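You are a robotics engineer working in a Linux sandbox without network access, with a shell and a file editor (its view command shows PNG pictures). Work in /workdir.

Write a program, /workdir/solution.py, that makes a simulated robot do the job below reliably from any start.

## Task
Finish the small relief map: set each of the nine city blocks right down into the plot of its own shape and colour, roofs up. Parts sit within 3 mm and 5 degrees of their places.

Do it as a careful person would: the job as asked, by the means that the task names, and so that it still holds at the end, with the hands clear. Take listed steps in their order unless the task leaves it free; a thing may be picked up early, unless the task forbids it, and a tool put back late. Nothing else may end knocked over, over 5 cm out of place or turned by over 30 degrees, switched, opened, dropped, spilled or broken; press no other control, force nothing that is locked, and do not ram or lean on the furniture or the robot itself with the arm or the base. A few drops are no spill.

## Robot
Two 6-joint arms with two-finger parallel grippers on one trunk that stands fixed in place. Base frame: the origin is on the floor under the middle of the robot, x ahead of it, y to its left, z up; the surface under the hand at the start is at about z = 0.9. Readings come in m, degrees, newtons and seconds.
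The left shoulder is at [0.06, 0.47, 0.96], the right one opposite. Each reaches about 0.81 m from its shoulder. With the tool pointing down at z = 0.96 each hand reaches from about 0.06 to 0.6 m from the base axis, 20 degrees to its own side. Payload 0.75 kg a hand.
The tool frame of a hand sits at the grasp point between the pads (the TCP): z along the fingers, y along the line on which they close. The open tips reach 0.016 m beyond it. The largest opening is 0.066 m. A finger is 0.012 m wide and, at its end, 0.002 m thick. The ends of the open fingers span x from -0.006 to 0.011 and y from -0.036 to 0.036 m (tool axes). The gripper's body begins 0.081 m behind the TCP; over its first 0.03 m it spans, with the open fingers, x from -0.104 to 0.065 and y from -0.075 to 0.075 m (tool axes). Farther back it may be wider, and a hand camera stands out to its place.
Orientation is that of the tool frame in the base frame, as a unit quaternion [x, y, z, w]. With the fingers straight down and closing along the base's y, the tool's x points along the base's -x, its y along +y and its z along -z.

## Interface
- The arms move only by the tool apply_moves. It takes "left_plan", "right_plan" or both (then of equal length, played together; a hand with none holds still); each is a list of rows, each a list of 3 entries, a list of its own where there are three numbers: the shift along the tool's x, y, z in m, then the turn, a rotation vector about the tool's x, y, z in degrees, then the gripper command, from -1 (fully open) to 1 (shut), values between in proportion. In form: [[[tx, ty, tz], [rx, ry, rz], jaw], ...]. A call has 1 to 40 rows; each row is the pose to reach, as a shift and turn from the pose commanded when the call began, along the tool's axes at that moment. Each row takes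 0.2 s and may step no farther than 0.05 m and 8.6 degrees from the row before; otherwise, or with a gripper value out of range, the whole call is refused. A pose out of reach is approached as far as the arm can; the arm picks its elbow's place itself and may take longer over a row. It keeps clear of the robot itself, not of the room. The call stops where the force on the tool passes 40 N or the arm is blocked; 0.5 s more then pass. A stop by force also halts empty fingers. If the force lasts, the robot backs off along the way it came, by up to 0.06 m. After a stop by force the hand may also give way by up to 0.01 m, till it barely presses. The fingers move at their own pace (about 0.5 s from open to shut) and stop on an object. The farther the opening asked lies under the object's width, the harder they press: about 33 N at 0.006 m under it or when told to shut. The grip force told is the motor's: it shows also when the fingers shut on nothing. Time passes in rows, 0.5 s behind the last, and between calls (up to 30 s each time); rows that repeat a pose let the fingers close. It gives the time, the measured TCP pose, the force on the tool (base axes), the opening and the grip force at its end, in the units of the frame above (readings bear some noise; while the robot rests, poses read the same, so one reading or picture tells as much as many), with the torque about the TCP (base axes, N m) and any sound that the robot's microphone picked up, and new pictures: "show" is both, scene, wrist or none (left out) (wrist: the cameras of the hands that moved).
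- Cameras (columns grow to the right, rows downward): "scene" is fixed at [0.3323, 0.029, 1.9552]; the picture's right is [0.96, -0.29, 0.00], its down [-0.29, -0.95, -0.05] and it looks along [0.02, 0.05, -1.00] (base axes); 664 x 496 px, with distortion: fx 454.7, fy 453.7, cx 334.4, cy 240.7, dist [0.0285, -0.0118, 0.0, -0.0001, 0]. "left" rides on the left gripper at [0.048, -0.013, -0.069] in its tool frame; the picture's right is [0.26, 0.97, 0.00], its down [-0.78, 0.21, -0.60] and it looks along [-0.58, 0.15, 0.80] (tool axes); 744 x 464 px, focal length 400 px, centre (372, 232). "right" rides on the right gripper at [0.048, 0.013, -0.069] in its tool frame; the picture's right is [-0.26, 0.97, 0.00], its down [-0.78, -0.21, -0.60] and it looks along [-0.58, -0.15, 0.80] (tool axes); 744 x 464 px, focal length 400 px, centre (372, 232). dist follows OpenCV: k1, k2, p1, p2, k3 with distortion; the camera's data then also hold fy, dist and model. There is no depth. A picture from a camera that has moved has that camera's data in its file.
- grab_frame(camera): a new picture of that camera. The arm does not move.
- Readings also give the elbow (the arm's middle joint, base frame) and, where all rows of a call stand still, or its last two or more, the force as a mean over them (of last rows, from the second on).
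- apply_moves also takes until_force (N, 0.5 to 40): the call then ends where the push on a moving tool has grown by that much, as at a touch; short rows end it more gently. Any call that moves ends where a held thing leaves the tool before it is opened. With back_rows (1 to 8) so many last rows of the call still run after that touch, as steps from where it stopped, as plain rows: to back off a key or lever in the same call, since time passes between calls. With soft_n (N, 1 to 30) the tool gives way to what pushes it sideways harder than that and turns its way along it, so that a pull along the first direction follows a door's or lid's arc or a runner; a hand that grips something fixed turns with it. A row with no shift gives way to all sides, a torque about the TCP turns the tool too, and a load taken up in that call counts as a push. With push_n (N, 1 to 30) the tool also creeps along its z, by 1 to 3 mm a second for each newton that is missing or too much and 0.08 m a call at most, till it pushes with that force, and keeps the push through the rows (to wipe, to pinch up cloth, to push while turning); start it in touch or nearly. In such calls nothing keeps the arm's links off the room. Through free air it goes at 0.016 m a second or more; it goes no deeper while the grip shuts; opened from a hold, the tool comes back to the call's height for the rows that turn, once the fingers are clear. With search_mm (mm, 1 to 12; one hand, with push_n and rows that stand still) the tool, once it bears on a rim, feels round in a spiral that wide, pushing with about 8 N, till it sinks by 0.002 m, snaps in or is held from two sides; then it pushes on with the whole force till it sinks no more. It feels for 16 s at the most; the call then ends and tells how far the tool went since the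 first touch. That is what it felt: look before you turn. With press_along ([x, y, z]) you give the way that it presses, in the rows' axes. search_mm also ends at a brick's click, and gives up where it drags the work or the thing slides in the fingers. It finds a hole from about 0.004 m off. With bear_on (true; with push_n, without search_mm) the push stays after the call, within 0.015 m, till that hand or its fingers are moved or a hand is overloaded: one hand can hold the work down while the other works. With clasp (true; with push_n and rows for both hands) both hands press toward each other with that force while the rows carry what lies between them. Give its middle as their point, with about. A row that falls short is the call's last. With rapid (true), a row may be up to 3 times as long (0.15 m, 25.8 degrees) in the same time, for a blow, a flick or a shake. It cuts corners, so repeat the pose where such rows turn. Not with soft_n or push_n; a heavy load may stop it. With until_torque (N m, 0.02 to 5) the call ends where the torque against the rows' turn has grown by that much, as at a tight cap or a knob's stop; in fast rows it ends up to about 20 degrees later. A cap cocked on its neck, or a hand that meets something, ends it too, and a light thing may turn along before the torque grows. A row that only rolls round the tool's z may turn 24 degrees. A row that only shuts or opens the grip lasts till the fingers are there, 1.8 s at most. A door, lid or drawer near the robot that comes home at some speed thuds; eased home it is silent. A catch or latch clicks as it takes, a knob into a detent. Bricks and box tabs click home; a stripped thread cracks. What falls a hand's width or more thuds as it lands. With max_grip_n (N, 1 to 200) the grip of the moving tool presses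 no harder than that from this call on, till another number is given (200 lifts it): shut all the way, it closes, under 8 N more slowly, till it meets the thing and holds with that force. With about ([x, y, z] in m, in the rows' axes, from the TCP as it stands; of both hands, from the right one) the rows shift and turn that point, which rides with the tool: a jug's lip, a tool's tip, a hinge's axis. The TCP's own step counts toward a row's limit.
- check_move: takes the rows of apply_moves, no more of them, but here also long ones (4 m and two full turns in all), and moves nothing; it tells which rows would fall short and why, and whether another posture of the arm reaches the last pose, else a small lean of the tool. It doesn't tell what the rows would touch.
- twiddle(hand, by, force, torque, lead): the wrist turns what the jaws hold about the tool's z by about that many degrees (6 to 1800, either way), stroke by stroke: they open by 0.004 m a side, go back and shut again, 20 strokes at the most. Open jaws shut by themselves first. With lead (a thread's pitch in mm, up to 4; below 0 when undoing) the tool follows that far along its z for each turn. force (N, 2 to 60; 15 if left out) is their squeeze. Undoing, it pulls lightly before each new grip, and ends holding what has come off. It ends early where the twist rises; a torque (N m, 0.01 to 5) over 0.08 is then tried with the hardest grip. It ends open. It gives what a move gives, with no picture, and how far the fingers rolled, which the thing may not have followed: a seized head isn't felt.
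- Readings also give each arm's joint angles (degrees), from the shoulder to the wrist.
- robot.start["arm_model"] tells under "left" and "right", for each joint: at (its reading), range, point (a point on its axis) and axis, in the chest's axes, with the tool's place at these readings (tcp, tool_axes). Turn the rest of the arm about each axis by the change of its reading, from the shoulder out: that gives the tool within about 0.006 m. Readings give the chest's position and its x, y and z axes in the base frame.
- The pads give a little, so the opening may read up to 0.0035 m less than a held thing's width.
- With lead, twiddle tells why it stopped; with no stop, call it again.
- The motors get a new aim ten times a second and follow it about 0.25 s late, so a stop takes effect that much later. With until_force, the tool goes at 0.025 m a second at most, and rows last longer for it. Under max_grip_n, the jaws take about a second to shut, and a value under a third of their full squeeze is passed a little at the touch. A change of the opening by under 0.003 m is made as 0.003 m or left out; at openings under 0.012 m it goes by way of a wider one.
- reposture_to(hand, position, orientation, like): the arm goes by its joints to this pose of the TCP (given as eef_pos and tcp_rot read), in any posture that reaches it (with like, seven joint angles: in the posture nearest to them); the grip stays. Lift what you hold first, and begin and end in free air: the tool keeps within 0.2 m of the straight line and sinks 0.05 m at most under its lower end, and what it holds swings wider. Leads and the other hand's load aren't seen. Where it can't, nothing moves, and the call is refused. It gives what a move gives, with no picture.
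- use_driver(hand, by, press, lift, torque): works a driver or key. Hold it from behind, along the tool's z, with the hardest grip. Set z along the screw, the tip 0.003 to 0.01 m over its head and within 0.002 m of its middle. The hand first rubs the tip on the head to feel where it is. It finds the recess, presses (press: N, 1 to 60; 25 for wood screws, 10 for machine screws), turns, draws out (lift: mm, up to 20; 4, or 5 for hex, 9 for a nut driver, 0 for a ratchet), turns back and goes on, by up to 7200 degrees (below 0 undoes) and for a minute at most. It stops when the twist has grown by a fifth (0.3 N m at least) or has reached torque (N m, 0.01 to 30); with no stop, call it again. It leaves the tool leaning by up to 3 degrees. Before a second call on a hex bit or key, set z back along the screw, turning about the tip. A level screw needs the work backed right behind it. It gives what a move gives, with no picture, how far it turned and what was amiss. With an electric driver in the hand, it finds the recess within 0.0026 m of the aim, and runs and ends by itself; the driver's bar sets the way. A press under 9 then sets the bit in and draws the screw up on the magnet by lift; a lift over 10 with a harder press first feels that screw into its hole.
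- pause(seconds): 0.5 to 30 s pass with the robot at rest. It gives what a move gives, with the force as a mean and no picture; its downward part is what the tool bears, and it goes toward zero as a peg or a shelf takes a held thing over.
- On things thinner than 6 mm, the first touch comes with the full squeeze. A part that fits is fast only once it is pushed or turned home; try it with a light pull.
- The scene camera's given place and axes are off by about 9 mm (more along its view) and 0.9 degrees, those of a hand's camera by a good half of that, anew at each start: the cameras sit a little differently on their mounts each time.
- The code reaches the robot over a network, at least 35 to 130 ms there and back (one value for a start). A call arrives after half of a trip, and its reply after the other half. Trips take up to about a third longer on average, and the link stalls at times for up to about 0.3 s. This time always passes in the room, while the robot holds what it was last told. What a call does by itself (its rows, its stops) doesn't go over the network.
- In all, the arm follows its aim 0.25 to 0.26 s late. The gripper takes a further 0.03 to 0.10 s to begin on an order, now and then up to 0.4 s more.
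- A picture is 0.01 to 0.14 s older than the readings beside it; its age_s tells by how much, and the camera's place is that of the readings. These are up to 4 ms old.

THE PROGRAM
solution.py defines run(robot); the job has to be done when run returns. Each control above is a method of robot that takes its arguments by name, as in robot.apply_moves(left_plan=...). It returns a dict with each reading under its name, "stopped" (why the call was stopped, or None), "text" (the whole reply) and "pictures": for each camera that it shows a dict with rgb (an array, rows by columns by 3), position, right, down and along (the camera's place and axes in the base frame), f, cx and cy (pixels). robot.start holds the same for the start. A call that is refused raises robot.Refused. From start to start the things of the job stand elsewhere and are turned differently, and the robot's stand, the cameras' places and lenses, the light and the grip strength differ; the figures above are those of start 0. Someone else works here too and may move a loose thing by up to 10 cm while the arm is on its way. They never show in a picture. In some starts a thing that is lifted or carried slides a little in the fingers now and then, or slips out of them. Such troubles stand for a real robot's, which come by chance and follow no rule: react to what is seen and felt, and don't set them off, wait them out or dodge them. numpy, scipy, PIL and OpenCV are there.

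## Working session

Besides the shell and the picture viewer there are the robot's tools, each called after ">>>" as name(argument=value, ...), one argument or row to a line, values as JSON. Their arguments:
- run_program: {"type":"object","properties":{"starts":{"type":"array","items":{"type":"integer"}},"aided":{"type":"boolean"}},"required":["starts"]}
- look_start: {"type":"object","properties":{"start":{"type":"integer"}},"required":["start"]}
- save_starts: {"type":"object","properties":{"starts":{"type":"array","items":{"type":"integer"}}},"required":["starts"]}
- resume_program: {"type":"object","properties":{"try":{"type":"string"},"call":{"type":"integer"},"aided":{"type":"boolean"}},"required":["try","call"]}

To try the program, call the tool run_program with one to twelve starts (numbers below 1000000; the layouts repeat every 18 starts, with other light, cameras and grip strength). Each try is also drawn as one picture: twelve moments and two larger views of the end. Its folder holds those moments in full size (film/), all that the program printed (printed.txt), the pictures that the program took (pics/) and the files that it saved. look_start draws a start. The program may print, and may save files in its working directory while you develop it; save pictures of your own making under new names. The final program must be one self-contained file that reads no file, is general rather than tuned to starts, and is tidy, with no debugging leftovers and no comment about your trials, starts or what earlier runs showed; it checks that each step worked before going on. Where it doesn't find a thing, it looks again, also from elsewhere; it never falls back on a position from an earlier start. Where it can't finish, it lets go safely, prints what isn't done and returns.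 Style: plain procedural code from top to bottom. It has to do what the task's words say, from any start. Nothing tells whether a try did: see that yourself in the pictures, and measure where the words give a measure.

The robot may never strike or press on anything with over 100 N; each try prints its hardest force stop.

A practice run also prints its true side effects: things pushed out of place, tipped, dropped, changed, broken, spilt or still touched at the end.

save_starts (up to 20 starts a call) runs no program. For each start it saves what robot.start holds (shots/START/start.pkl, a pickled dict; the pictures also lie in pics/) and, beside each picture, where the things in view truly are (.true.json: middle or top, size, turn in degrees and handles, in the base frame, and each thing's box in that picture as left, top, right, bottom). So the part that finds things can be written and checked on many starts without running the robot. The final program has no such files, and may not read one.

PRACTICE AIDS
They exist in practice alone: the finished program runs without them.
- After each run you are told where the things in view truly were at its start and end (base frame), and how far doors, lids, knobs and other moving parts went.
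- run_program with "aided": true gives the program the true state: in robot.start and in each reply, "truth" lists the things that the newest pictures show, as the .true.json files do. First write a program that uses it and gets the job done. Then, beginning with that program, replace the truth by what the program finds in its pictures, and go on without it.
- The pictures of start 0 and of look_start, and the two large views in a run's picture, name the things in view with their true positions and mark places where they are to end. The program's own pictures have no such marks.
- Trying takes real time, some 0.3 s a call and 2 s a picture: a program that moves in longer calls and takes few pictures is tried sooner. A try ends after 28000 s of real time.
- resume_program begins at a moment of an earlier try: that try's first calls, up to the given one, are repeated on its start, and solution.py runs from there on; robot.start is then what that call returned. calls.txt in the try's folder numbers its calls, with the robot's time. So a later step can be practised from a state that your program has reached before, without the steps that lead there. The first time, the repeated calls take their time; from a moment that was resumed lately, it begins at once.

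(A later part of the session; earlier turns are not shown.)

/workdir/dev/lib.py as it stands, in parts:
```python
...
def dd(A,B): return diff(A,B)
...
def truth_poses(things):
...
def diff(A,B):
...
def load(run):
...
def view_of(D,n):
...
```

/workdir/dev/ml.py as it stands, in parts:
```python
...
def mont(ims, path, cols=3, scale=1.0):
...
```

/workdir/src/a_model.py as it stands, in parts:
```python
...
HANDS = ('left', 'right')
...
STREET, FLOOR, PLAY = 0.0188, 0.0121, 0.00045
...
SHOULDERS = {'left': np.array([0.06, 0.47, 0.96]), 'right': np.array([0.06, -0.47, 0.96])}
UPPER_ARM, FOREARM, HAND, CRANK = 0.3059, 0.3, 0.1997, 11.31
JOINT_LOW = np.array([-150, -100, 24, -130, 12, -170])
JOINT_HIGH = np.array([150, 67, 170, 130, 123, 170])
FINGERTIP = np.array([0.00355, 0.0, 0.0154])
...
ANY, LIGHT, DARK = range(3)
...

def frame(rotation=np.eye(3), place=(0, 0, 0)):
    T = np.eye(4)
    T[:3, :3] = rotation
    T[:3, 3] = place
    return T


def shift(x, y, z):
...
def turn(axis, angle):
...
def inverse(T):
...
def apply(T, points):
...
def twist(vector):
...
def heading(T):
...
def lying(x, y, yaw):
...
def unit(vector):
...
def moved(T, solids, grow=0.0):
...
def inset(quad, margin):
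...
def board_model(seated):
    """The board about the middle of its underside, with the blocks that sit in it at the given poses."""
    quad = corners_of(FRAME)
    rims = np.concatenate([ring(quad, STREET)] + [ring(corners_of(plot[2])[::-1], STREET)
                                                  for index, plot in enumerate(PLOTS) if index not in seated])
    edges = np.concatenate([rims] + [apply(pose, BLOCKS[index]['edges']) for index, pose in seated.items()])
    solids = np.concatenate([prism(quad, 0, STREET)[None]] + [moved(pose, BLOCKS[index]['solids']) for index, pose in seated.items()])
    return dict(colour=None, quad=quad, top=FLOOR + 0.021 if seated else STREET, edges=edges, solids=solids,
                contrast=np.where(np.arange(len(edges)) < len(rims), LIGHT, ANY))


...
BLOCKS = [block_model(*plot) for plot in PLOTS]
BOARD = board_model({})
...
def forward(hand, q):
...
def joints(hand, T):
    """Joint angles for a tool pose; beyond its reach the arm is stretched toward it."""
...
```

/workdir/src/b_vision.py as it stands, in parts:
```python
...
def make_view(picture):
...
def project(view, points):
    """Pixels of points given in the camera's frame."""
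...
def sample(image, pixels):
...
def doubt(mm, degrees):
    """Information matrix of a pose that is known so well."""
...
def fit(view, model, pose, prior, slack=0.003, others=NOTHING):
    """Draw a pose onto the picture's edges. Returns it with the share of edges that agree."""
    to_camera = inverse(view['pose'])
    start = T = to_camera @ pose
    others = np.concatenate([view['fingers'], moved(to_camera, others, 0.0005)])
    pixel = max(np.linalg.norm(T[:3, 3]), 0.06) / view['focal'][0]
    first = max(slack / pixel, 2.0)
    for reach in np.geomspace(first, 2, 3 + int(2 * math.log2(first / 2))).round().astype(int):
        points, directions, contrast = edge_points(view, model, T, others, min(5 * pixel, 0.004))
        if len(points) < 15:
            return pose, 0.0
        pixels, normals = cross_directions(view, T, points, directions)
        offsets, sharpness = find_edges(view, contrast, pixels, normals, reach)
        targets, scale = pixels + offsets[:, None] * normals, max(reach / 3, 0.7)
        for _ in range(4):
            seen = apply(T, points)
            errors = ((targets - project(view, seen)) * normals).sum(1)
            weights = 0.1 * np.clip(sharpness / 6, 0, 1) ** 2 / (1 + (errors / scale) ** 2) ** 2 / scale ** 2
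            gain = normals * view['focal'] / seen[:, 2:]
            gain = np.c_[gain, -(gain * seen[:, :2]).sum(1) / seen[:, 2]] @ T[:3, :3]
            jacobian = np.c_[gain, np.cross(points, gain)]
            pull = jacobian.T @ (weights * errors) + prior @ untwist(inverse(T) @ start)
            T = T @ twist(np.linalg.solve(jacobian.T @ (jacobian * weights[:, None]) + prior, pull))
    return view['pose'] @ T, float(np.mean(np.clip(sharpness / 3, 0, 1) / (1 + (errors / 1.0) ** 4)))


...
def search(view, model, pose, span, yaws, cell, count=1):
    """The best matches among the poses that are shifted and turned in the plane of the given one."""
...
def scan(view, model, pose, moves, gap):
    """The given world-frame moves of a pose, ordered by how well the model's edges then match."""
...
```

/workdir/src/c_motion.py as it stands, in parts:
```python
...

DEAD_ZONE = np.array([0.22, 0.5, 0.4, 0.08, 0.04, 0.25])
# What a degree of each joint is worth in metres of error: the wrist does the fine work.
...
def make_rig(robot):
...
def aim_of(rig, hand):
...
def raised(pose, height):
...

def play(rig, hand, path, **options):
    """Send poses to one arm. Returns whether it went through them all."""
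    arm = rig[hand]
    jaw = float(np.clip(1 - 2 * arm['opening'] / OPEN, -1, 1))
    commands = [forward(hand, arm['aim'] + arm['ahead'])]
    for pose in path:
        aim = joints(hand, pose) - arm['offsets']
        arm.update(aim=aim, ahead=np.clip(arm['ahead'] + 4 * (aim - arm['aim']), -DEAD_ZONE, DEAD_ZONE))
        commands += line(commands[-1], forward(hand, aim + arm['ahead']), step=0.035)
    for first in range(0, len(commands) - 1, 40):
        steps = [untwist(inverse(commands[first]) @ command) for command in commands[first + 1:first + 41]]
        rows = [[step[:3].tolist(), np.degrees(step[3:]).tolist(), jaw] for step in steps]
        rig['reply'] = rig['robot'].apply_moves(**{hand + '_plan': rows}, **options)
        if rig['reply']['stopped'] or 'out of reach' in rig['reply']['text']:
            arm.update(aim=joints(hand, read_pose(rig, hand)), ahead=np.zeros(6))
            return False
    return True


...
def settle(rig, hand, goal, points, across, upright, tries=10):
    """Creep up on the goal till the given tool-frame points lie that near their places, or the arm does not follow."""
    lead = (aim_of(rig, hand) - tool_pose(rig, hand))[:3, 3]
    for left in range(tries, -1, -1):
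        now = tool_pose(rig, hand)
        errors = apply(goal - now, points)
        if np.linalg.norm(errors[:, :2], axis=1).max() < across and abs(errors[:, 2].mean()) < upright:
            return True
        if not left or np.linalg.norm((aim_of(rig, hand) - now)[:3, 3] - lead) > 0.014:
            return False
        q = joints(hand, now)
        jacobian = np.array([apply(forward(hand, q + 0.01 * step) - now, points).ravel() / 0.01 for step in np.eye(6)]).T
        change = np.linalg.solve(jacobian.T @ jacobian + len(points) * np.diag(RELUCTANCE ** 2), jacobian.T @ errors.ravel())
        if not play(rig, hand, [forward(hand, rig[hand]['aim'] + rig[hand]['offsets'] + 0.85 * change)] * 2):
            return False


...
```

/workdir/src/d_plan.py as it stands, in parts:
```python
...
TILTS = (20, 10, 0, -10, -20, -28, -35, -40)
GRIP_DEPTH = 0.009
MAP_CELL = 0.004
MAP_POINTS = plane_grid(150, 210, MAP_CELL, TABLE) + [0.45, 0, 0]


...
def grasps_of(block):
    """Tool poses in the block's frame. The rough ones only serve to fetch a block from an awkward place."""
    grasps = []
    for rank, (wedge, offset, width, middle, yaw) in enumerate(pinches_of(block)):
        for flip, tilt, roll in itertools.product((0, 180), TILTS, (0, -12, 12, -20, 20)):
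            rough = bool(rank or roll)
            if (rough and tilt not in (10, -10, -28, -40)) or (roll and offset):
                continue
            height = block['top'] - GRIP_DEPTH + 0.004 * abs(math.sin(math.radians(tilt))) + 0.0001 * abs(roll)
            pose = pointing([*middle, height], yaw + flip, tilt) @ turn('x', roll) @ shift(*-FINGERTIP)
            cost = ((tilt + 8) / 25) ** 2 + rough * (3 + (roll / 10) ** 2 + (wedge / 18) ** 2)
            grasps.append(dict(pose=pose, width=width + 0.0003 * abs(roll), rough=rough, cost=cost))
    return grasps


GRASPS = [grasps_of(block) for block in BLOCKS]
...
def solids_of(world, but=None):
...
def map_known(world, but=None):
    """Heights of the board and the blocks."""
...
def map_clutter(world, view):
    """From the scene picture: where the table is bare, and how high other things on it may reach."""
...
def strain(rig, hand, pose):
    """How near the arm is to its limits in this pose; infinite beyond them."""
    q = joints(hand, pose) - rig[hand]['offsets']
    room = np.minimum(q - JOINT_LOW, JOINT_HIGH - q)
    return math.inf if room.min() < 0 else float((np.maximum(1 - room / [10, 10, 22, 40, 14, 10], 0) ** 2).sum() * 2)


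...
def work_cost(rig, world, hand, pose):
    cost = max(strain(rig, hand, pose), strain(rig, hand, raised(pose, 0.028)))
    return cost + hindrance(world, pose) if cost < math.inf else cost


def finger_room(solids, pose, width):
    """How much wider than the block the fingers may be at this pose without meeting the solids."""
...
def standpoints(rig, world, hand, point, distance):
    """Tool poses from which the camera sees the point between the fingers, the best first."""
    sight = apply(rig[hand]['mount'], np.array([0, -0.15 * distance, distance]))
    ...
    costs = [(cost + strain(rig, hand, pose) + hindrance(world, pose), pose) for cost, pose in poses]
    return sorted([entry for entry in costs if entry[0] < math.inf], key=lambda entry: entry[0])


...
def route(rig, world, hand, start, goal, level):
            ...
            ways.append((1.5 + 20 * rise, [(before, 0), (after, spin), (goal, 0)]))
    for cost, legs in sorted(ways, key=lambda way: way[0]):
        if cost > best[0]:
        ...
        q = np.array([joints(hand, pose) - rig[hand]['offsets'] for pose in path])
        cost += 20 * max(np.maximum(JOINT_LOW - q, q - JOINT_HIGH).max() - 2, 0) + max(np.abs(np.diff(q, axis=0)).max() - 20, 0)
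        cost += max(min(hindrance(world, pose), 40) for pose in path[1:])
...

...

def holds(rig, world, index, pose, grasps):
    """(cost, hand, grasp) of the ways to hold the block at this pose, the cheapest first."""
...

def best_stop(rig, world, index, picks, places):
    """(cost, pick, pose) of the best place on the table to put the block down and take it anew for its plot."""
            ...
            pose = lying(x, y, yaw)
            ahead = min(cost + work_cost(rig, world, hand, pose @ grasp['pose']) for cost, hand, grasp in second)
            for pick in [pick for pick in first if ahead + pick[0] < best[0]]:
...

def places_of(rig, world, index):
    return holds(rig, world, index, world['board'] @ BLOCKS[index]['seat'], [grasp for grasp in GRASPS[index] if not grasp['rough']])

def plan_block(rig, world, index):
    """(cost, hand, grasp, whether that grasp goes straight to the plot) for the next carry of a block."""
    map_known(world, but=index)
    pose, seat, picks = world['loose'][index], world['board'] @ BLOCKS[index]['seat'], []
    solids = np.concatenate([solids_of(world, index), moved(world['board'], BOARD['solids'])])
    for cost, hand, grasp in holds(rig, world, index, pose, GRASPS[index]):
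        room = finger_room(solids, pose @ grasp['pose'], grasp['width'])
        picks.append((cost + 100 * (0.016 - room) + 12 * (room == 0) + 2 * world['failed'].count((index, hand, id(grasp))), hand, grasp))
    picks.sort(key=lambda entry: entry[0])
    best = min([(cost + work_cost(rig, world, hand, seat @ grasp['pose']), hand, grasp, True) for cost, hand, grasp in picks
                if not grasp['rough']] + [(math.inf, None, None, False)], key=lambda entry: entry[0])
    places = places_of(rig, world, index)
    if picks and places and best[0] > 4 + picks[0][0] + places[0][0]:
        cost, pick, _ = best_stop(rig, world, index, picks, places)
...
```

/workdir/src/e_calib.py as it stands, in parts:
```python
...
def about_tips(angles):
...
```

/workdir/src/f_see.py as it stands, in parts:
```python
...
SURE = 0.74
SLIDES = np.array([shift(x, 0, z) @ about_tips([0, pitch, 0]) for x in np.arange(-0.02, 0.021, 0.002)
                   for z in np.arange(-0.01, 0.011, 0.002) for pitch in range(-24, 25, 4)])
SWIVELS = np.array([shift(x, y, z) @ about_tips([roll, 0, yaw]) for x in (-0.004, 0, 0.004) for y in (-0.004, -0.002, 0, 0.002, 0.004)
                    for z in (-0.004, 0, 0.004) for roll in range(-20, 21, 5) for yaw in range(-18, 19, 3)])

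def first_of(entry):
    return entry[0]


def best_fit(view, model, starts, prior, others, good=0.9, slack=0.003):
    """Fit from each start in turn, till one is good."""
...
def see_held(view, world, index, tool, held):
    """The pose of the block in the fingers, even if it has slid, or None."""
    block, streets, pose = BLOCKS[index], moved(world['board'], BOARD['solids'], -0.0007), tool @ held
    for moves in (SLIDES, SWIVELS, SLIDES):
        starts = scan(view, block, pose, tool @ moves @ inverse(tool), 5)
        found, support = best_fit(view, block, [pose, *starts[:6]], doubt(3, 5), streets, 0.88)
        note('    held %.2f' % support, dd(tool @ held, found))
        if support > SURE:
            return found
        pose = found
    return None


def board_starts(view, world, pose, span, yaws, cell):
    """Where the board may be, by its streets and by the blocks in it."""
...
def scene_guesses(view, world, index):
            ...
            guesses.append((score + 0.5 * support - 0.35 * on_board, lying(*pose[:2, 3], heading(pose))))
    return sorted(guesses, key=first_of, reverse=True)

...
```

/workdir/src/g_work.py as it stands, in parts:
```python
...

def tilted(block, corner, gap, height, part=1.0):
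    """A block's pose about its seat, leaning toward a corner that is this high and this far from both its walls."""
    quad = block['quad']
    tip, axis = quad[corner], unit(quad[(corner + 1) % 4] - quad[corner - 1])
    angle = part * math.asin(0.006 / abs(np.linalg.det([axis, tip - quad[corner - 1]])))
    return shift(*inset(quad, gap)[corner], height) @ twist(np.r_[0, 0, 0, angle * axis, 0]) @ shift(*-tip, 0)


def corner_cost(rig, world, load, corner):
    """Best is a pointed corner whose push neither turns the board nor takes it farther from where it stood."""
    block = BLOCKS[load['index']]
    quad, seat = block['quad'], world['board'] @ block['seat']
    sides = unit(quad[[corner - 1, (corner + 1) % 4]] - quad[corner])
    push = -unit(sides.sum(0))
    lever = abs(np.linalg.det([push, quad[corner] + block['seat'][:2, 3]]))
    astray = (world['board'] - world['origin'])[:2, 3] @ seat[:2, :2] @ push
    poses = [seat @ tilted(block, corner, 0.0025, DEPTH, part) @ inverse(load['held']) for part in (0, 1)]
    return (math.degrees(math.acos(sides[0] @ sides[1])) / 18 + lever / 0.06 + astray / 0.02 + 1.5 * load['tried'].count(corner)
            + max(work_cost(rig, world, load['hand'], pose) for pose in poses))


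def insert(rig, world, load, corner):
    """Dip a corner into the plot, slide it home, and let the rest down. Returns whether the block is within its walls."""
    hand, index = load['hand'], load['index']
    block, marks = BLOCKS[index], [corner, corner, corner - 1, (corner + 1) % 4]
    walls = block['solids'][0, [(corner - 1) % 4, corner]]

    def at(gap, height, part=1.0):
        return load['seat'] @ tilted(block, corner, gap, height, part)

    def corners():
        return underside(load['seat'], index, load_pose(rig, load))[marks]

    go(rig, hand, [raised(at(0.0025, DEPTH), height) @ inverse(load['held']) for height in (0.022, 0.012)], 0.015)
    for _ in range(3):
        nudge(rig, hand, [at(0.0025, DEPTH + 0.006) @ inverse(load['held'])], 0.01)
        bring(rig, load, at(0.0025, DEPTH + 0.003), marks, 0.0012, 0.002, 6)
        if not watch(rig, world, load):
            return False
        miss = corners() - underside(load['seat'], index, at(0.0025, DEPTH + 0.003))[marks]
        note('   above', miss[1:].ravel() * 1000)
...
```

```bash
cd /workdir && python - <<'E'
import re
def sub(path, old, new, count=1):
    s=open(path).read()
    assert s.count(old)>=1, (path, old)
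    assert count!=1 or s.count(old)==1, (path, old, s.count(old))
    open(path,'w').write(s.replace(old,new))
# model
sub('src/a_model.py',"JOINT_LOW = np.array([-150, -100, 24, -130, 12, -170])\nJOINT_HIGH = np.array([150, 67, 170, 130, 123, 170])",
    "JOINT_LOW = np.array([-150, -100, 20, -130, 10, -173])\nJOINT_HIGH = np.array([150, 68, 170, 130, 124.5, 173])")
# motion
sub('src/c_motion.py',"DEAD_ZONE = np.array([0.22, 0.5, 0.4, 0.08, 0.04, 0.25])","DEAD_ZONE = np.array([0.2, 0.58, 0.4, 0.14, 0.06, 0.28])")
sub('src/c_motion.py','''def play(rig, hand, path, **options):''','''def aim_for(rig, hand, pose):
    """The joint readings for a pose, or for a nearby one if the arm cannot take it."""
    inward = np.r_[unit(SHOULDERS[hand][:2] - pose[:2, 3]), 0]
    for way in np.arange(0, 0.08, 0.001):
        q = joints(hand, shift(*way * inward) @ pose) - rig[hand]['offsets']
        if q[2] > JOINT_LOW[2]:
            break
    return np.clip(q, JOINT_LOW, JOINT_HIGH)


def play(rig, hand, path, **options):''')
sub('src/c_motion.py',"        aim = joints(hand, pose) - arm['offsets']\n","        aim = aim_for(rig, hand, pose)\n")
sub('src/c_motion.py',"        if not left or np.linalg.norm((aim_of(rig, hand) - now)[:3, 3] - lead) > 0.014:","        if not left or np.linalg.norm((aim_of(rig, hand) - now)[:3, 3] - lead) > 0.011:")
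sub('src/c_motion.py',"""        if not play(rig, hand, [forward(hand, rig[hand]['aim'] + rig[hand]['offsets'] + 0.85 * change)] * 2):""",
"""        gain = 0.9 if left == tries else 0.7
        if not play(rig, hand, [forward(hand, rig[hand]['aim'] + rig[hand]['offsets'] + gain * change)] * 2):""")
# planner
sub('src/d_plan.py',"""    return math.inf if room.min() < 0 else float((np.maximum(1 - room / [10, 10, 22, 40, 14, 10], 0) ** 2).sum() * 2)""",
"""    if room.min() < 0:
        return math.inf
    return float((2 * np.maximum(1 - room / [12, 12, 40, 40, 16, 12], 0) ** 2 + 8 * np.maximum(1 - room / 4, 0) ** 2).sum())""")
sub('src/d_plan.py',"strain(rig, hand, raised(pose, 0.028)))","strain(rig, hand, raised(pose, 0.02)))")
sub('src/d_plan.py',"grasps.append(dict(pose=pose,","grasps.append(dict(number=len(grasps), pose=pose,")
sub('src/d_plan.py',"np.maximum(JOINT_LOW - q, q - JOINT_HIGH).max() - 2, 0)","np.maximum(JOINT_LOW - q, q - JOINT_HIGH).max() + 1, 0)")
s=open('src/d_plan.py').read()
i=s.index('def holds('); j=s.index('def best_stop('); k=s.index('def places_of(')
new_holds='''def tilted(block, corner, gap, height, part=1.0):
    """A block's pose about its seat, leaning toward a corner that is this high and this far from both its walls."""
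    quad = block['quad']
    tip, axis = quad[corner], unit(quad[(corner + 1) % 4] - quad[corner - 1])
    angle = part * math.asin(RISE / abs(np.linalg.det([axis, tip - quad[corner - 1]])))
    return shift(*inset(quad, gap)[corner], height) @ twist(np.r_[0, 0, 0, angle * axis, 0]) @ shift(*-tip, 0)


def dip_cost(rig, world, hand, index, grip, corner):
    """Of leading a block into its plot by this corner, with the tool at 'grip' in the block's frame."""
    block = BLOCKS[index]
    return work_cost(rig, world, hand, world['board'] @ block['seat'] @ tilted(block, corner, 0.001, 0) @ grip)


def ranked(entries):
    return sorted([entry for entry in entries if entry[0] < math.inf], key=first_of)


def picks_of(rig, world, index):
    """(cost, hand, grasp) of the ways to take the block from where it lies, the cheapest first."""
    solids, picks = np.concatenate([solids_of(world, index), moved(world['board'], BOARD['solids'])]), []
    for hand, grasp in itertools.product(HANDS, GRASPS[index]):
        pose = world['loose'][index] @ grasp['pose']
        cost = grasp['cost'] + work_cost(rig, world, hand, pose) + 2 * world['failed'].count(('pick', index, hand, grasp['number']))
        if cost < math.inf:
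            room = finger_room(solids, pose, grasp['width'])
            picks.append((cost + 100 * (0.016 - room) + 12 * (room == 0), hand, grasp))
    return ranked(picks)


def places_of(rig, world, index):
    """(cost, hand, grasp) of the ways to set the block in with a choice of two corners, the cheapest first."""
    places = []
    for hand, grasp in itertools.product(HANDS, GRASPS[index]):
        if not grasp['rough']:
            dips = sorted(dip_cost(rig, world, hand, index, grasp['pose'], corner) for corner in range(4))
            places.append((dips[0] + min(dips[1], 8) + 3 * world['failed'].count(('place', index, hand, grasp['number'])), hand, grasp))
    return ranked(places)


'''
tail='''def plan_block(rig, world, index):
    """(cost, hand, grasp, whether that grasp goes straight to the plot) for the next carry of a block."""
    map_known(world, but=index)
    picks, places = picks_of(rig, world, index), places_of(rig, world, index)
    plans = [(cost + more, hand, grasp, True) for cost, hand, grasp in picks for more, other, same in places if other == hand and same is grasp]
    best = min(plans, key=first_of, default=(math.inf, None, None, False))
    delay = 4 + 3 * world['stops'].count(index)
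    if picks and places and best[0] > delay + picks[0][0] + places[0][0]:
        cost, pick, _ = best_stop(rig, world, index, picks, places)
        if cost + delay < best[0]:
            best = (cost + delay, pick[1], pick[2], False)
    return best
'''
mid=s[j:k].replace("ahead = min(cost + work_cost(rig, world, hand, pose @ grasp['pose']) for cost, hand, grasp in second)","ahead = min(cost + grasp['cost'] + work_cost(rig, world, hand, pose @ grasp['pose']) for cost, hand, grasp in second)")
s=s[:i]+new_holds+mid+tail
s=s.replace("key=lambda entry: entry[0]","key=first_of").replace("key=lambda way: way[0]","key=first_of")
s=s.replace("GRIP_DEPTH = 0.009\n","GRIP_DEPTH = 0.009\n# A block goes in corner first, with the two corners next to that one so much higher.\nRISE = 0.0055\n")
s=s.replace("    return sorted([entry for entry in costs if entry[0] < math.inf], key=first_of)\n","    return ranked(costs)\n")
open('src/d_plan.py','w').write(s)
sub('src/f_see.py','''def first_of(entry):
    return entry[0]


''','')
sub('src/a_model.py','''def frame(rotation''','''def first_of(entry):
    return entry[0]


def frame(rotation''')
s=open('src/g_work.py').read()
i=s.index('def tilted('); j=s.index('def corner_cost(')
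open('src/g_work.py','w').write(s[:i]+s[j:])
E
cat > dev/t_plan.py <<'E'
exec(open('/workdir/dev/lib.py').read())
import multiprocessing
cv2.setNumThreads(1)
class R: pass
def gname(g):
    P=g['pose']; return '%d/%d%s'%(round(math.degrees(math.asin(P[2,0]))),round(math.degrees(math.asin(P[2,1]))),'r' if g['rough'] else '')
def one(s0):
    s=s0%18; rng=np.random.default_rng(s0)
    st=pickle.load(open(f'shots/{s}/start.pkl','rb')); tr=truth_poses(json.load(open(f'shots/{s}/pics/000_scene.true.json'))['things'])
    v=make_view(st['pictures']['scene']); rb=R(); rb.start=st; rig=make_rig(rb)
    c=search(v,BOARD,tr['board'],0.04,range(-4,5,2),0.003); T,sup=fit(v,BOARD,c[0][1],doubt([5,5,3],[.3,.3,3]),0.005)
    v['pose']=tr['board']@inverse(lying(*T[:2,3],heading(T)))@v['pose']
    world=dict(board=tr.pop('board'),loose=tr,seated={},failed=[],stops=[]); map_clutter(world,v); t0=time.time(); line_=''
    if s0>=18:
        for h in HANDS: rig[h]['offsets']=rng.normal(0,2,6)
        world['board']=world['board']@shift(*rng.uniform(-.015,.015,2),0)@turn('z',rng.choice([0,180])+rng.uniform(-10,10))
        for b in tr: tr[b]=tr[b]@turn('z',rng.uniform(0,360))
    n=0
    while world['loose'] and n<20:
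        n+=1
        plans={b:plan_block(rig,world,b) for b in world['loose']}
        b=min(plans,key=lambda b:plans[b][0]); cost,h,g,direct=plans[b]
        if h is None: line_+=' FAIL '+str(list(plans)); break
        stop=None
        if not direct: map_known(world,b); _,_,stop=best_stop(rig,world,b,[(0,h,g)],places_of(rig,world,b)); world['stops'].append(b)
        q=joints(h,world['board']@BLOCKS[b]['seat']@g['pose'])-rig[h]['offsets']
        line_+=' %d%s%s(%.1f)%s'%(b,h[0].upper(),gname(g),cost,'e%d'%q[2] if stop is None else '>')
        if stop is None: world['seated'][b]=BLOCKS[b]['seat']; del world['loose'][b]
        else: world['loose'][b]=stop
    return '%d %.0fs%s'%(s0,time.time()-t0,line_)
if __name__=='__main__':
    with multiprocessing.Pool(2) as p:
        for l in p.imap(one,range(*map(int,sys.argv[1:]))): print(l,flush=True)
E
OMP_NUM_THREADS=1 python dev/t_plan.py 0 18
```

```text
0 6s 8R10/0(0.0)e73 3L10/0(0.0)e74 7L10/0(0.1)e72 1L20/0(0.4)e49 4R20/0(0.4)e51 5L20/0(0.5)e46 6R28/0(0.7)e51 2R10/0(4.2)> 2R20/0(0.2)e62 0R10/0(4.9)> 0L28/0(0.9)e72
1 10s 4R10/0(0.0)e71 0R10/0(0.0)e73 8R10/0(0.0)e58 2R20/0(0.6)e45 3L40/0(2.7)e63 1L10/0(4.2)> 1R20/0(0.2)e67 5L0/0(4.4)> 5R20/0(0.2)e61 6R10/-12r(9.0)> 6R10/0(0.0)e97 7L10/12r(9.1)> 7R10/0(0.2)e81
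2 10s 8R10/0(0.0)e97 4R10/0(0.0)e88 2R10/0(0.0)e89 0R10/0(0.0)e62 1R0/0(4.2)e67 7L20/0(4.7)> 7R20/0(0.3)e105 5L0/0(4.9)> 5R0/0(0.7)e92 3L10/0(4.9)> 3R-10/0(0.9)e74 6R28/0(6.6)e101
3 9s 0R10/0(0.0)e79 2R10/0(0.0)e91 8R0/0(0.1)e80 4R0/0(0.1)e75 6R10/0(0.2)e52 1R0/0(0.4)e85 3L10/0(4.0)> 3R10/0(0.0)e59 7L10/0(4.1)> 7R10/0(0.0)e72 5L20/0(4.7)> 5R10/0(0.0)e81
4 9s 8R10/0(0.0)e87 4R10/0(0.0)e79 2R10/0(0.0)e63 0R20/0(0.2)e61 7L20/0(0.6)e44 3L28/0(1.0)e42 1R-10/0(2.2)e40 5L10/0(4.2)> 5R20/0(0.2)e68 6R10/-12r(8.7)> 6R10/0(0.0)e74
5 5s 2R10/0(0.0)e60 8R10/0(0.0)e62 4R10/0(0.2)e51 7L20/0(0.3)e54 6R20/0(0.6)e57 3L35/0(1.2)e64 0R28/0(1.6)e37 5L10/0(4.0)> 5R10/0(0.0)e73 1L10/0(4.4)> 1R20/0(0.4)e51
6 11s 8R10/0(0.0)e68 4R10/0(0.0)e62 3L20/0(0.3)e53 0R28/0(0.7)e55 6R20/0(1.8)e63 7L10/0(4.3)> 7L20/0(0.3)e55 2R28/0(4.9)> 2R10/0(0.0)e74 1L10/0(5.0)> 1R28/0(1.0)e75 5L10/0(4.9)> 5R28/0(0.9)e98
7 4s 6R10/0(0.0)e91 8R10/0(0.0)e100 4R10/0(0.0)e92 0R10/0(0.0)e67 2R10/0(0.0)e78 1R10/0(0.2)e81 7L35/0(1.2)e56 3R40/0(1.9)e104 5L10/0(4.0)> 5R10/0(0.0)e90
8 5s 8R10/0(0.0)e107 4R10/0(0.0)e86 2R10/0(0.0)e88 1R20/0(0.6)e83 7L35/0(1.6)e44 0R28/0(2.1)e78 3L10/0(4.0)> 3R10/0(0.0)e70 5L10/0(4.0)> 5R10/0(0.0)e83 6R40/0(4.7)e106
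9 7s 7L10/0(0.0)e65 3L10/0(0.0)e66 8R10/0(0.0)e57 5L28/0(0.8)e48 1L28/0(0.9)e47 4R28/0(1.7)e38 0R10/0(5.7)> 0L35/0(1.7)e67 2R28/-11r(11.0)> 2R28/0(0.8)e46 6R28/11r(11.9)> 6L40/0(2.3)e105
10 12s 8R10/0(0.0)e87 4R10/0(0.0)e57 2R10/0(0.1)e59 1R28/0(0.8)e61 0R28/0(1.2)e42 3L10/0(4.4)> 3R20/0(0.4)e51 5L10/0(4.5)> 5R20/0(0.2)e81 7L28/0(5.4)> 7R20/0(0.2)e81 6R28/-11r(9.8)> 6R10/0(0.1)e54
11 1s 0R10/0(0.0)e67 2R10/0(0.0)e75 4R10/0(0.0)e57 5L10/0(0.1)e50 8R20/0(0.3)e49 7L10/0(1.3)e43 6R28/0(1.4)e29 1L35/0(1.8)e41 3L40/0(2.3)e39
12 10s 4R10/0(0.0)e66 0R10/0(0.0)e63 8R10/0(0.0)e57 2R28/0(1.0)e47 3L35/0(1.3)e49 1L10/0(4.3)> 1R20/0(0.2)e57 5L10/0(4.4)> 5R20/0(0.2)e56 7L28/0(5.0)> 7R20/0(0.2)e88 6R28/0r(10.0)> 6R10/0(0.0)e93
13 5s 8R10/0(0.0)e81 4R10/0(0.0)e67 0R10/0(0.0)e83 2R10/0(0.1)e55 6R28/0(0.6)e81 3L35/0(1.6)e67 1L20/0(1.7)e17 5L10/0(4.1)> 5R10/0(0.1)e70 7L20/0(4.5)> 7R10/0(0.1)e78
14 7s 8R10/0(0.0)e61 2R10/0(0.1)e49 4R20/0(0.2)e59 7L20/0(0.5)e47 3L20/0(0.7)e40 6R28/0(1.1)e66 1L10/0(5.1)> 1R28/0(1.1)e51 5L10/0(4.9)> 5R28/0(0.9)e80 0R28/0(6.0)> 0L28/0(1.0)e35
15 9s 0R10/0(0.0)e95 2R10/0(0.0)e66 4R0/0(0.1)e58 8R28/0(0.7)e51 1R20/0(1.4)e50 3L10/0(4.3)> 3R20/0(0.2)e95 5L10/12r(9.5)> 5R20/0(0.4)e62 6R28/0r(10.0)> 6R10/0(0.0)e63 7L28/18r(13.2)> 7R20/0(0.3)e59
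16 3s 8R10/0(0.0)e69 2R10/0(0.0)e69 4R10/0(0.0)e60 6R10/0(0.3)e49 7L20/0(0.4)e50 3L20/0(0.5)e46 0R28/0(0.8)e50 5L10/0(4.1)> 5R10/0(0.1)e79 1L10/0(4.2)> 1R20/0(0.2)e61
17 5s 6R10/0(0.0)e66 8R10/0(0.0)e83 4R10/0(0.0)e77 0R20/0(0.2)e60 7L28/0(0.8)e57 3L28/0(0.8)e50 2R-20/0(1.4)e54 1L10/0(4.5)> 1R20/0(0.5)e79 5L20/0(4.9)> 5R20/0(0.5)e101
```

```bash
cd /workdir && python - <<'E'
def sub(path, old, new):
    s=open(path).read()
    assert s.count(old)==1, (path, old, s.count(old))
    open(path,'w').write(s.replace(old,new))
sub('src/d_plan.py','''    places = []
    for hand, grasp in itertools.product(HANDS, GRASPS[index]):
        if not grasp['rough']:
            dips = sorted(dip_cost(rig, world, hand, index, grasp['pose'], corner) for corner in range(4))
            places.append((dips[0] + min(dips[1], 8) + 3 * world['failed'].count(('place', index, hand, grasp['number'])), hand, grasp))
    return ranked(places)
''','''    places = []
    for hand, grasp in itertools.product(HANDS, [grasp for grasp in GRASPS[index] if not grasp['rough']]):
        cost = 2 * work_cost(rig, world, hand, world['board'] @ BLOCKS[index]['seat'] @ grasp['pose'])
        dips = sorted(dip_cost(rig, world, hand, index, grasp['pose'], corner) for corner in range(4))
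        places.append((cost + dips[0] + min(dips[1], 8) + 3 * world['failed'].count(('place', index, hand, grasp['number'])), hand, grasp))
    return ranked(places)
''')
E
OMP_NUM_THREADS=1 python dev/t_plan.py 0 72 | cut -c1-260 > /tmp/plan.txt; head -18 /tmp/plan.txt; grep -c FAIL /tmp/plan.txt; grep FAIL /tmp/plan.txt; grep -o 'e[0-9]*' /tmp/plan.txt | tr -d e | sort -n | head -30 | tr '\n' ' '; echo; grep -o '([0-9.]*)' /tmp/plan.txt | tr -d '()' | sort -n | tail -30 | tr '\n' ' '
```

```text
0 4s 8R10/0(0.0)e73 3L10/0(0.0)e74 7L10/0(0.1)e72 4R28/0(0.6)e62 1L28/0(0.7)e59 5L28/0(0.7)e59 6R28/0(1.0)e51 2R10/0(4.2)> 2R20/0(0.2)e62 0R10/0(4.9)> 0L28/0(0.9)e72
1 9s 4R10/0(0.0)e71 0R10/0(0.0)e73 8R10/0(0.1)e58 2R28/0(0.7)e57 3L40/0(2.9)e63 1L10/0(4.2)> 1R20/0(0.2)e67 5L0/0(4.4)> 5R20/0(0.2)e61 6R10/-12r(9.0)> 6R10/0(0.0)e97 7L10/12r(9.1)> 7R10/0(0.2)e81
2 10s 8R10/0(0.0)e97 4R10/0(0.0)e88 2R10/0(0.0)e89 0R10/0(0.0)e62 1R0/0(4.2)e67 7L20/0(4.7)> 7R20/0(0.3)e105 5L0/0(4.9)> 5R0/0(0.7)e92 3L10/0(4.9)> 3R-10/0(0.9)e74 6R35/0(15.2)e105
3 8s 0R10/0(0.0)e79 4R0/0(0.1)e75 2R20/0(0.2)e84 8R20/0(0.3)e60 6R20/0(0.4)e66 1R0/0(0.4)e85 3L10/0(4.1)> 3R10/0(0.0)e59 7L10/0(4.2)> 7R0/0(0.2)e61 5L20/0(4.9)> 5R20/0(0.2)e73
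4 7s 8R10/0(0.0)e87 4R10/0(0.0)e79 2R10/0(0.0)e63 0R20/0(0.2)e61 7L28/0(0.7)e58 3L35/0(1.9)e47 1R-10/0(3.7)e40 5L10/0(4.2)> 5R20/0(0.2)e68 6R10/-12r(8.7)> 6R10/0(0.0)e74
5 5s 8R10/0(0.0)e84 2R10/0(0.0)e60 4R20/0(0.2)e65 7L20/0(0.5)e54 6R20/0(0.7)e57 3L35/0(1.2)e64 0R28/0(3.5)e37 5L10/0(4.0)> 5R10/0(0.0)e73 1L10/0(4.6)> 1R28/0(0.6)e62
6 9s 8R10/0(0.0)e68 4R10/0(0.0)e62 3L20/0(0.6)e53 0R28/0(0.8)e55 6R20/0(1.8)e63 7L10/0(4.5)> 7L20/0(0.4)e55 2R28/0(4.9)> 2R10/0(0.0)e74 1L10/0(5.0)> 1R28/0(1.0)e75 5L10/0(4.9)> 5R28/0(0.9)e98
7 4s 6R10/0(0.0)e91 8R10/0(0.0)e100 4R10/0(0.0)e92 0R10/0(0.0)e67 2R10/0(0.0)e78 1R10/0(0.2)e81 7L35/0(1.3)e56 3R40/0(1.9)e104 5L10/0(4.0)> 5R10/0(0.0)e90
8 4s 8R10/0(0.0)e107 4R10/0(0.0)e86 2R10/0(0.0)e88 1R20/0(0.6)e83 7L40/0(2.0)e52 3L10/0(4.0)> 3R10/0(0.0)e70 5L10/0(4.0)> 5R10/0(0.0)e83 0R28/0(5.1)e78 6R28/0(6.6)e98
9 5s 7L10/0(0.0)e65 3L10/0(0.0)e66 8R10/0(0.1)e57 1L35/0(1.3)e56 5L28/0(1.4)e48 4R35/0(2.1)e50 0R10/0(5.7)> 0L35/0(1.7)e67 2R28/-11r(11.4)> 2R35/0(1.3)e55 6R28/11r(11.9)> 6L40/0(2.3)e105
10 9s 8R10/0(0.0)e87 2R10/0(0.1)e59 4R10/0(0.1)e57 1R28/0(0.8)e61 0R28/0(2.4)e42 5L10/0(4.5)> 5R20/0(0.2)e81 3L10/0(4.6)> 3R28/0(0.6)e62 7L28/0(5.4)> 7R20/0(0.2)e81 6R28/-11r(10.0)> 6R20/0(0.2)e67
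11 3s 0R10/0(0.0)e67 2R10/0(0.0)e75 4R10/0(0.1)e57 5L20/0(0.2)e62 8R20/0(0.8)e49 1L40/0(2.3)e49 7L10/0(2.5)e43 3L40/0(3.8)e39 6R20/0(6.0)> 6L28/0(1.6)e46
12 9s 4R10/0(0.0)e66 0R10/0(0.0)e63 8R10/0(0.1)e57 2R28/0(1.6)e47 3L40/0(1.7)e57 1L10/0(4.3)> 1R20/0(0.3)e57 5L10/0(4.5)> 5R20/0(0.3)e56 7L28/0(5.0)> 7R20/0(0.2)e88 6R28/0r(10.0)> 6R10/0(0.0)e93
13 7s 8R10/0(0.0)e81 4R10/0(0.0)e67 0R10/0(0.0)e83 2R20/0(0.2)e66 6R28/0(0.6)e81 3L35/0(2.3)e67 1L10/0(4.1)> 1R10/0(0.1)e72 5L10/0(4.1)> 5R10/0(0.1)e70 7L20/0(4.5)> 7R10/0(0.1)e78
14 5s 8R10/0(0.0)e80 2R20/0(0.2)e60 4R20/0(0.3)e59 7L28/0(0.7)e60 6R28/0(1.1)e66 3L28/0(1.3)e48 1L10/0(5.2)> 1R35/0(1.2)e59 5L10/0(4.9)> 5R28/0(0.9)e80 0R28/0(6.9)> 0L40/0(1.9)e52
15 8s 0R10/0(0.0)e95 2R10/0(0.0)e66 4R0/0(0.2)e58 8R28/0(1.1)e51 1R20/0(1.8)e50 3L10/0(4.3)> 3R20/0(0.2)e95 5L10/12r(9.5)> 5R20/0(0.4)e62 6R28/0r(10.0)> 6R10/0(0.0)e63 7L28/18r(13.2)> 7R20/0(0.3)e59
16 4s 8R10/0(0.0)e69 2R10/0(0.0)e69 4R10/0(0.0)e60 6R20/0(0.4)e64 7L28/0(0.6)e62 3L28/0(0.8)e55 0R28/0(1.2)e50 5L10/0(4.1)> 5R10/0(0.1)e79 1L10/0(4.2)> 1R20/0(0.2)e61
17 5s 6R10/0(0.0)e66 8R10/0(0.0)e83 4R10/0(0.0)e77 0R20/0(0.2)e60 7L28/0(0.8)e57 3L28/0(1.2)e50 2R-10/0(1.4)e66 1L10/0(4.5)> 1R20/0(0.5)e79 5L20/0(4.9)> 5R20/0(0.5)e101
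0
30 33 33 34 37 37 38 38 38 39 40 40 40 41 41 41 41 41 42 42 42 42 43 43 43 43 43 44 44 44 
9.3 9.4 9.4 9.5 9.5 9.7 9.9 10.0 10.0 10.0 10.0 10.0 11.2 11.4 11.6 11.6 11.7 11.9 12.1 13.2 13.2 14.2 15.2 15.8 18.1 22.1 31.7 32.5 35.7 36.5 
```

```bash
cd /workdir && grep -E '\((1[4-9]|[2-9][0-9])\.' /tmp/plan.txt; cat > dev/t2.py <<'E'
exec(open('/workdir/dev/lib.py').read())
class R: pass
ims=[]
for s in (2,8,7,13):
    st=pickle.load(open(f'shots/{s}/start.pkl','rb')); T_=json.load(open(f'shots/{s}/pics/000_scene.true.json'))['things']; tr=truth_poses(T_)
    print(s,[(t['name'],t.get('centre'),t.get('size')) for t in T_ if 'block' not in t['name']])
    v=make_view(st['pictures']['scene']); rb=R(); rb.start=st; rig=make_rig(rb)
    c=search(v,BOARD,tr['board'],0.04,range(-4,5,2),0.003); T,sup=fit(v,BOARD,c[0][1],doubt([5,5,3],[.3,.3,3]),0.005)
    v['pose']=tr['board']@inverse(lying(*T[:2,3],heading(T)))@v['pose']
    world=dict(board=tr.pop('board'),loose=tr,seated={},failed=[],stops=[]); map_clutter(world,v)
    im=sample(v['image'],project(v,apply(inverse(v['pose']),MAP_POINTS)))[:,:,::-1].astype(np.uint8).copy()
    im=cv2.resize(im,None,fx=2,fy=2); H=cv2.resize(world['clutter'],None,fx=2,fy=2,interpolation=0)
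    for z,c in ((0.03,(0,255,0)),(0.08,(0,255,255)),(0.15,(0,0,255))):
        cs,_=cv2.findContours(np.uint8(H>z),cv2.RETR_LIST,cv2.CHAIN_APPROX_NONE); cv2.drawContours(im,cs,-1,c,1)
    ims.append(np.ascontiguousarray(im[::-1,::-1].transpose(1,0,2)[100:480,100:740]))
mont(ims,'dev/m.png',2,1.0)
E
python dev/t2.py
```

```text
2 10s 8R10/0(0.0)e97 4R10/0(0.0)e88 2R10/0(0.0)e89 0R10/0(0.0)e62 1R0/0(4.2)e67 7L20/0(4.7)> 7R20/0(0.3)e105 5L0/0(4.9)> 5R0/0(0.7)e92 3L10/0(4.9)> 3R-10/0(0.9)e74 6R35/0(15.2)e105
20 13s 8R10/0(0.0)e111 0R10/0(0.0)e65 2R10/0(0.0)e77 4R0/0(0.1)e83 1R0/0(2.6)e70 5L10/0(4.5)> 5R10/0(0.5)e100 7L20/0(4.8)> 7R20/0(0.3)e108 3L10/0(6.0)> 3R10/0(2.0)e55 6R10/0(35.7)> 6R35/0(31.7)e108
21 11s 8R10/0(0.0)e80 4R10/0(0.1)e68 2R10/0(0.1)e58 0R20/0(0.3)e65 1R0/0(0.4)e65 6R28/0(0.6)e80 7L10/0(4.1)> 7R10/0(0.0)e77 5L20/0(4.7)> 5R10/0(0.0)e71 3L10/0(36.5)> 3R-10/0(32.5)e98
33 7s 4R10/0(0.0)e66 0R10/0(0.0)e91 2R-10/0(0.5)e65 6R28/0(0.7)e63 8R28/0(2.5)e45 1L0/0(4.8)> 1R20/0(0.3)e87 3L10/0(4.3)> 3R20/0(0.3)e92 5L35/0(7.2)> 5R20/0(0.3)e60 7L40/15r(14.2)> 7R20/0(0.6)e52
38 4s 8R10/0(0.0)e109 2R10/0(0.0)e74 4R10/0(0.0)e69 0R10/0(0.0)e61 5R40/0(3.1)e114 1R0/0(3.9)e68 3L10/0(5.0)> 3R-10/0(1.0)e72 7L28/0(5.1)> 7R20/0(0.3)e104 6R35/0(15.8)e105
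57 7s 8R10/0(0.0)e83 2R10/0(0.0)e63 4R10/0(0.0)e71 6R20/0(0.2)e89 1R-10/0(0.6)e78 0R28/0(0.7)e63 7R-20/0(2.6)e107 5L28/0(5.6)> 5R10/0(0.0)e74 3L10/0(22.1)> 3R40/0(18.1)e113
2 [('small map board', [0.401, -0.159, 0.909], [0.216, 0.176, 0.019]), ('water glass', [0.674, -0.195, 0.98], [0.097, 0.095, 0.16])]
8 [('small map board', [0.406, -0.148, 0.909], [0.216, 0.176, 0.019]), ('test sheet', [0.66, 0.06, 0.9], None), ('water glass', [0.674, -0.195, 0.98], [0.097, 0.095, 0.16])]
7 [('small map board', [0.368, -0.145, 0.909], [0.216, 0.176, 0.019]), ('test sheet', [0.66, 0.06, 0.9], None), ('water glass', [0.674, -0.195, 0.98], [0.097, 0.095, 0.16])]
13 [('small map board', [0.379, -0.112, 0.909], [0.216, 0.176, 0.019]), ('water glass', [0.674, -0.145, 0.98], [0.097, 0.095, 0.16]), ('test sheet', [0.66, 0.11, 0.9], None)]
```

View /workdir/dev/m.png

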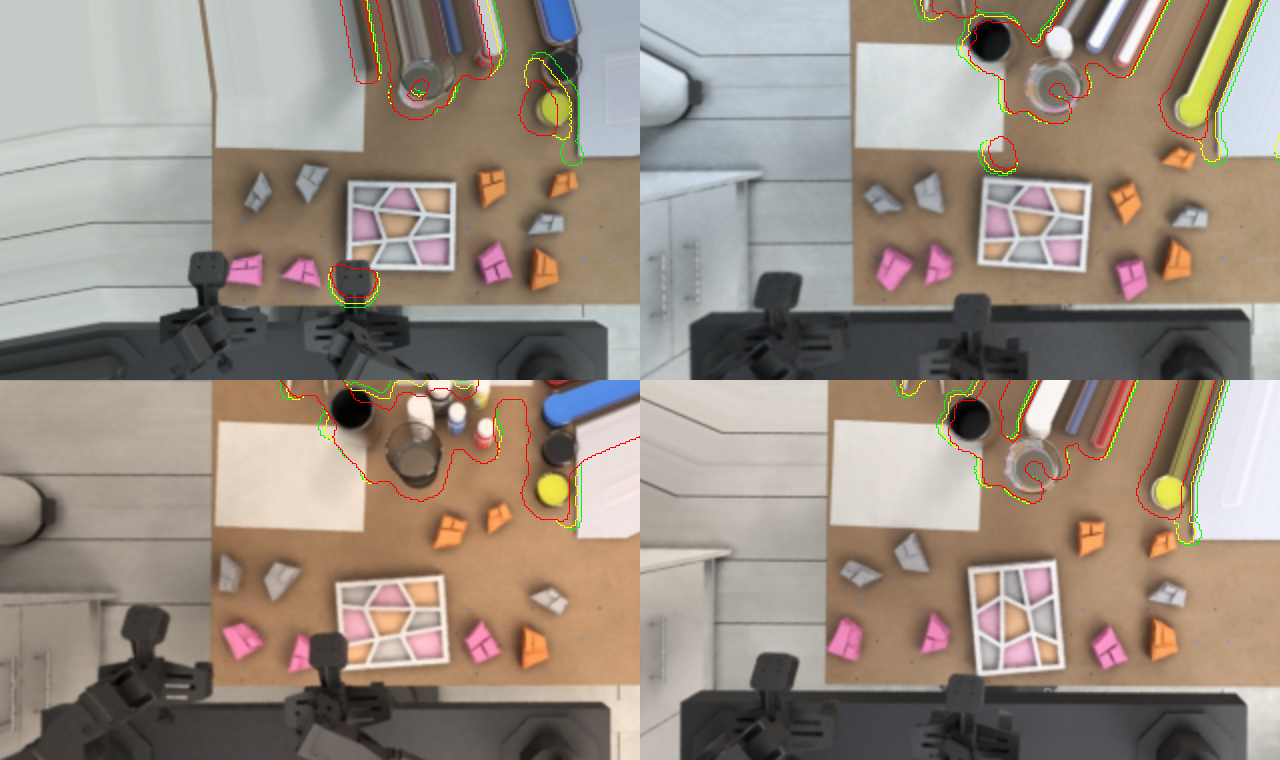

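```bash
cd /workdir && python - <<'E'
def sub(path, old, new):
    s=open(path).read()
    assert s.count(old)==1, (path, old, s.count(old))
    open(path,'w').write(s.replace(old,new))
sub('src/f_see.py','''    block, streets, pose = BLOCKS[index], moved(world['board'], BOARD['solids'], -0.0007), tool @ held
    for moves in (SLIDES, SWIVELS, SLIDES):
        starts = scan(view, block, pose, tool @ moves @ inverse(tool), 5)
        found, support = best_fit(view, block, [pose, *starts[:6]], doubt(3, 5), streets, 0.88)
        note('    held %.2f' % support, dd(tool @ held, found))
        if support > SURE:
            return found
        pose = found
    return None
''','''    block, streets = BLOCKS[index], moved(world['board'], BOARD['solids'], -0.0007)
    pose, support = fit(view, block, tool @ held, doubt(3, 5), others=streets)
    for moves, enough in ((PIVOTS, 0.9), (SLIDES, 0.84), (SWIVELS, 0.78), (SLIDES, 0.72)):
        if support < enough:
            starts = scan(view, block, pose, tool @ moves @ inverse(tool), 5)[:6]
            found = best_fit(view, block, starts, doubt(3, 5), streets, 0.88)
            pose, support = found if found[1] > support + 0.02 else (pose, support)
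    note('    held %.2f' % support, dd(tool @ held, pose))
    return pose if support > 0.62 else None
''')
sub('src/f_see.py','''SLIDES = np''','''PIVOTS = np.array([about_tips([0, pitch, 0]) for pitch in (-7, -3.5, 3.5, 7)])
SLIDES = np''')
E
cat > dev/t2.py <<'E'
exec(open('/workdir/dev/lib.py').read())
import multiprocessing
cv2.setNumThreads(1)
H=pickle.load(open('/workdir/dev/held.pkl','rb'))
last=[0]
def note(*a):
    if 'held' in a[0]: last[0]=float(a[0].split()[1])
def one(run):
    D=load(run); out=[]
    for e in [e for e in H if e['run']==run]:
        v,V,w=view_of(D,e['n']); t0=time.process_time(); P=see_held(v,w,e['index'],V['tool'],e['before']); t=time.process_time()-t0
        out.append((run,e['n'],last[0],max(s for s,_ in e['fits']),None if P is None else diff(V['tool']@e['held'],P),t))
    return out
if __name__=='__main__':
    with multiprocessing.Pool(2) as p: R=sum(p.map(one,sorted({e['run'] for e in H}),1),[])
    print(len(R),'time',np.mean([r[5] for r in R]),np.max([r[5] for r in R]))
    for r in R:
        if r[4] is None or np.abs(r[4][:3]).max()>0.9 or np.abs(r[4][3:]).max()>2 or r[2]<0.72: print(r[0],r[1],r[2],'%.2f'%r[3],r[4])
E
OMP_NUM_THREADS=1 python dev/t2.py
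```

```text
1144 time 0.10949404925611889 0.8315539100000038
009_start2 68 0.79 0.81 [-0.88  0.37  1.19  0.7   0.65  0.35]
010_start13 174 0.7 0.76 [-0.9   0.77 -0.71  1.94  2.19  0.6 ]
010_start13 238 0.87 0.89 [-0.77  0.34  0.33  0.97  2.15 -0.05]
010_start13 310 0.7 0.71 [-0.    0.01 -0.    0.04  0.01 -0.  ]
```

```bash
cd /workdir && python - <<'E'
def sub(path, old, new):
    s=open(path).read()
    assert s.count(old)==1, (path, old, s.count(old))
    open(path,'w').write(s.replace(old,new))
sub('src/a_model.py',"edges=edges, solids=solids,\n                contrast=np.where","edges=edges, solids=solids, play=PLAY,\n                contrast=np.where")
sub('src/b_vision.py',"    return view['pose'] @ T, float(np.mean(np.clip(sharpness / 3, 0, 1) / (1 + (errors / 1.0) ** 4)))",
"    tolerance = np.hypot(1, (contrast == ANY) * model.get('play', 0) / pixel)\n    return view['pose'] @ T, float(np.mean(np.clip(sharpness / 3, 0, 1) / (1 + (errors / tolerance) ** 4)))")
E
cat > dev/t2.py <<'E'
exec(open('/workdir/dev/lib.py').read())
import multiprocessing
cv2.setNumThreads(1)
H=pickle.load(open('/workdir/dev/held.pkl','rb'))
def one(run):
    D=load(run); out=[]; rng=np.random.default_rng(0)
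    for e in [e for e in H if e['run']==run][::2]:
        v,V,w=view_of(D,e['n']); P=V['tool']@e['held']
        seat=w['board']@BLOCKS[e['index']]['seat']
        if np.linalg.norm((P-seat)[:2,3])>0.04: continue
        others=np.concatenate([moved(P,BLOCKS[e['index']]['solids'])]+[moved(p,BLOCKS[i]['solids']) for i,p in w['loose'].items()])
        M=board_model(w['seated']); pr=doubt([4,4,0.8],[.3,.3,2])
        starts=[w['board']]+board_starts(v,w,w['board'],0.02,np.arange(-6,6.1,1.0),0.0015)
        F=[fit(v,M,s,pr,0.003,others) for s in starts]; B,s=max(F,key=lambda e:e[1])
        far=w['board']@shift(*rng.choice([-1,1],2)*rng.uniform(0.025,0.07,2),0)@turn('z',rng.uniform(-20,20))
        W=[fit(v,M,s_,pr,0.003,others) for s_ in [far]+board_starts(v,w,far,0.02,np.arange(-6,6.1,1.0),0.0015)]
        wrong=[s_ for p,s_ in F+W if np.linalg.norm((p@BLOCKS[e['index']]['seat']-B@BLOCKS[e['index']]['seat'])[:3,3])>0.002]
        out.append((run,e['n'],len(w['seated']),s,max(wrong,default=0)))
    return out
if __name__=='__main__':
    with multiprocessing.Pool(2) as p: R=sum(p.map(one,sorted({e['run'] for e in H}),1),[])
    print(len(R))
    for r in sorted(R,key=lambda r:r[3])[:8]: print(r)
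    print()
    for r in sorted(R,key=lambda r:-r[4])[:8]: print(r)
E
OMP_NUM_THREADS=1 python dev/t2.py
```

```text
441
('010_start12', 250, 4, 0.6492569212974818, 0.3981788000819443)
('010_start3', 317, 7, 0.6585844954864891, 0.45789760314598194)
('010_start8', 230, 5, 0.6859798241800729, 0.1912180188625196)
('010_start6', 566, 8, 0.6869948906553445, 0.42402425088877366)
('010_start8', 277, 5, 0.6924372860055025, 0.1743243979462784)
('010_start9', 559, 7, 0.7054998256829976, 0.37165644620841204)
('010_start8', 217, 5, 0.7074676693065266, 0.20953666925113626)
('009_start1', 327, 6, 0.7097960834745387, 0.3879957903182116)

('010_start3', 168, 3, 0.9353947338068441, 0.8042528459228091)
('010_start11', 307, 5, 0.9856386616745184, 0.7787314551360588)
('010_start9', 112, 2, 0.8828028510997223, 0.7666295774263528)
('010_start3', 285, 6, 0.8915133144139062, 0.7163245638855285)
('010_start14', 557, 8, 0.8046182680662973, 0.6938672646459594)
('010_start0', 74, 1, 0.9983033947613221, 0.643733075178193)
('010_start12', 489, 7, 0.8609355343400845, 0.6427993922788547)
('010_start0', 324, 6, 0.7847508008957719, 0.6394284100842548)
```

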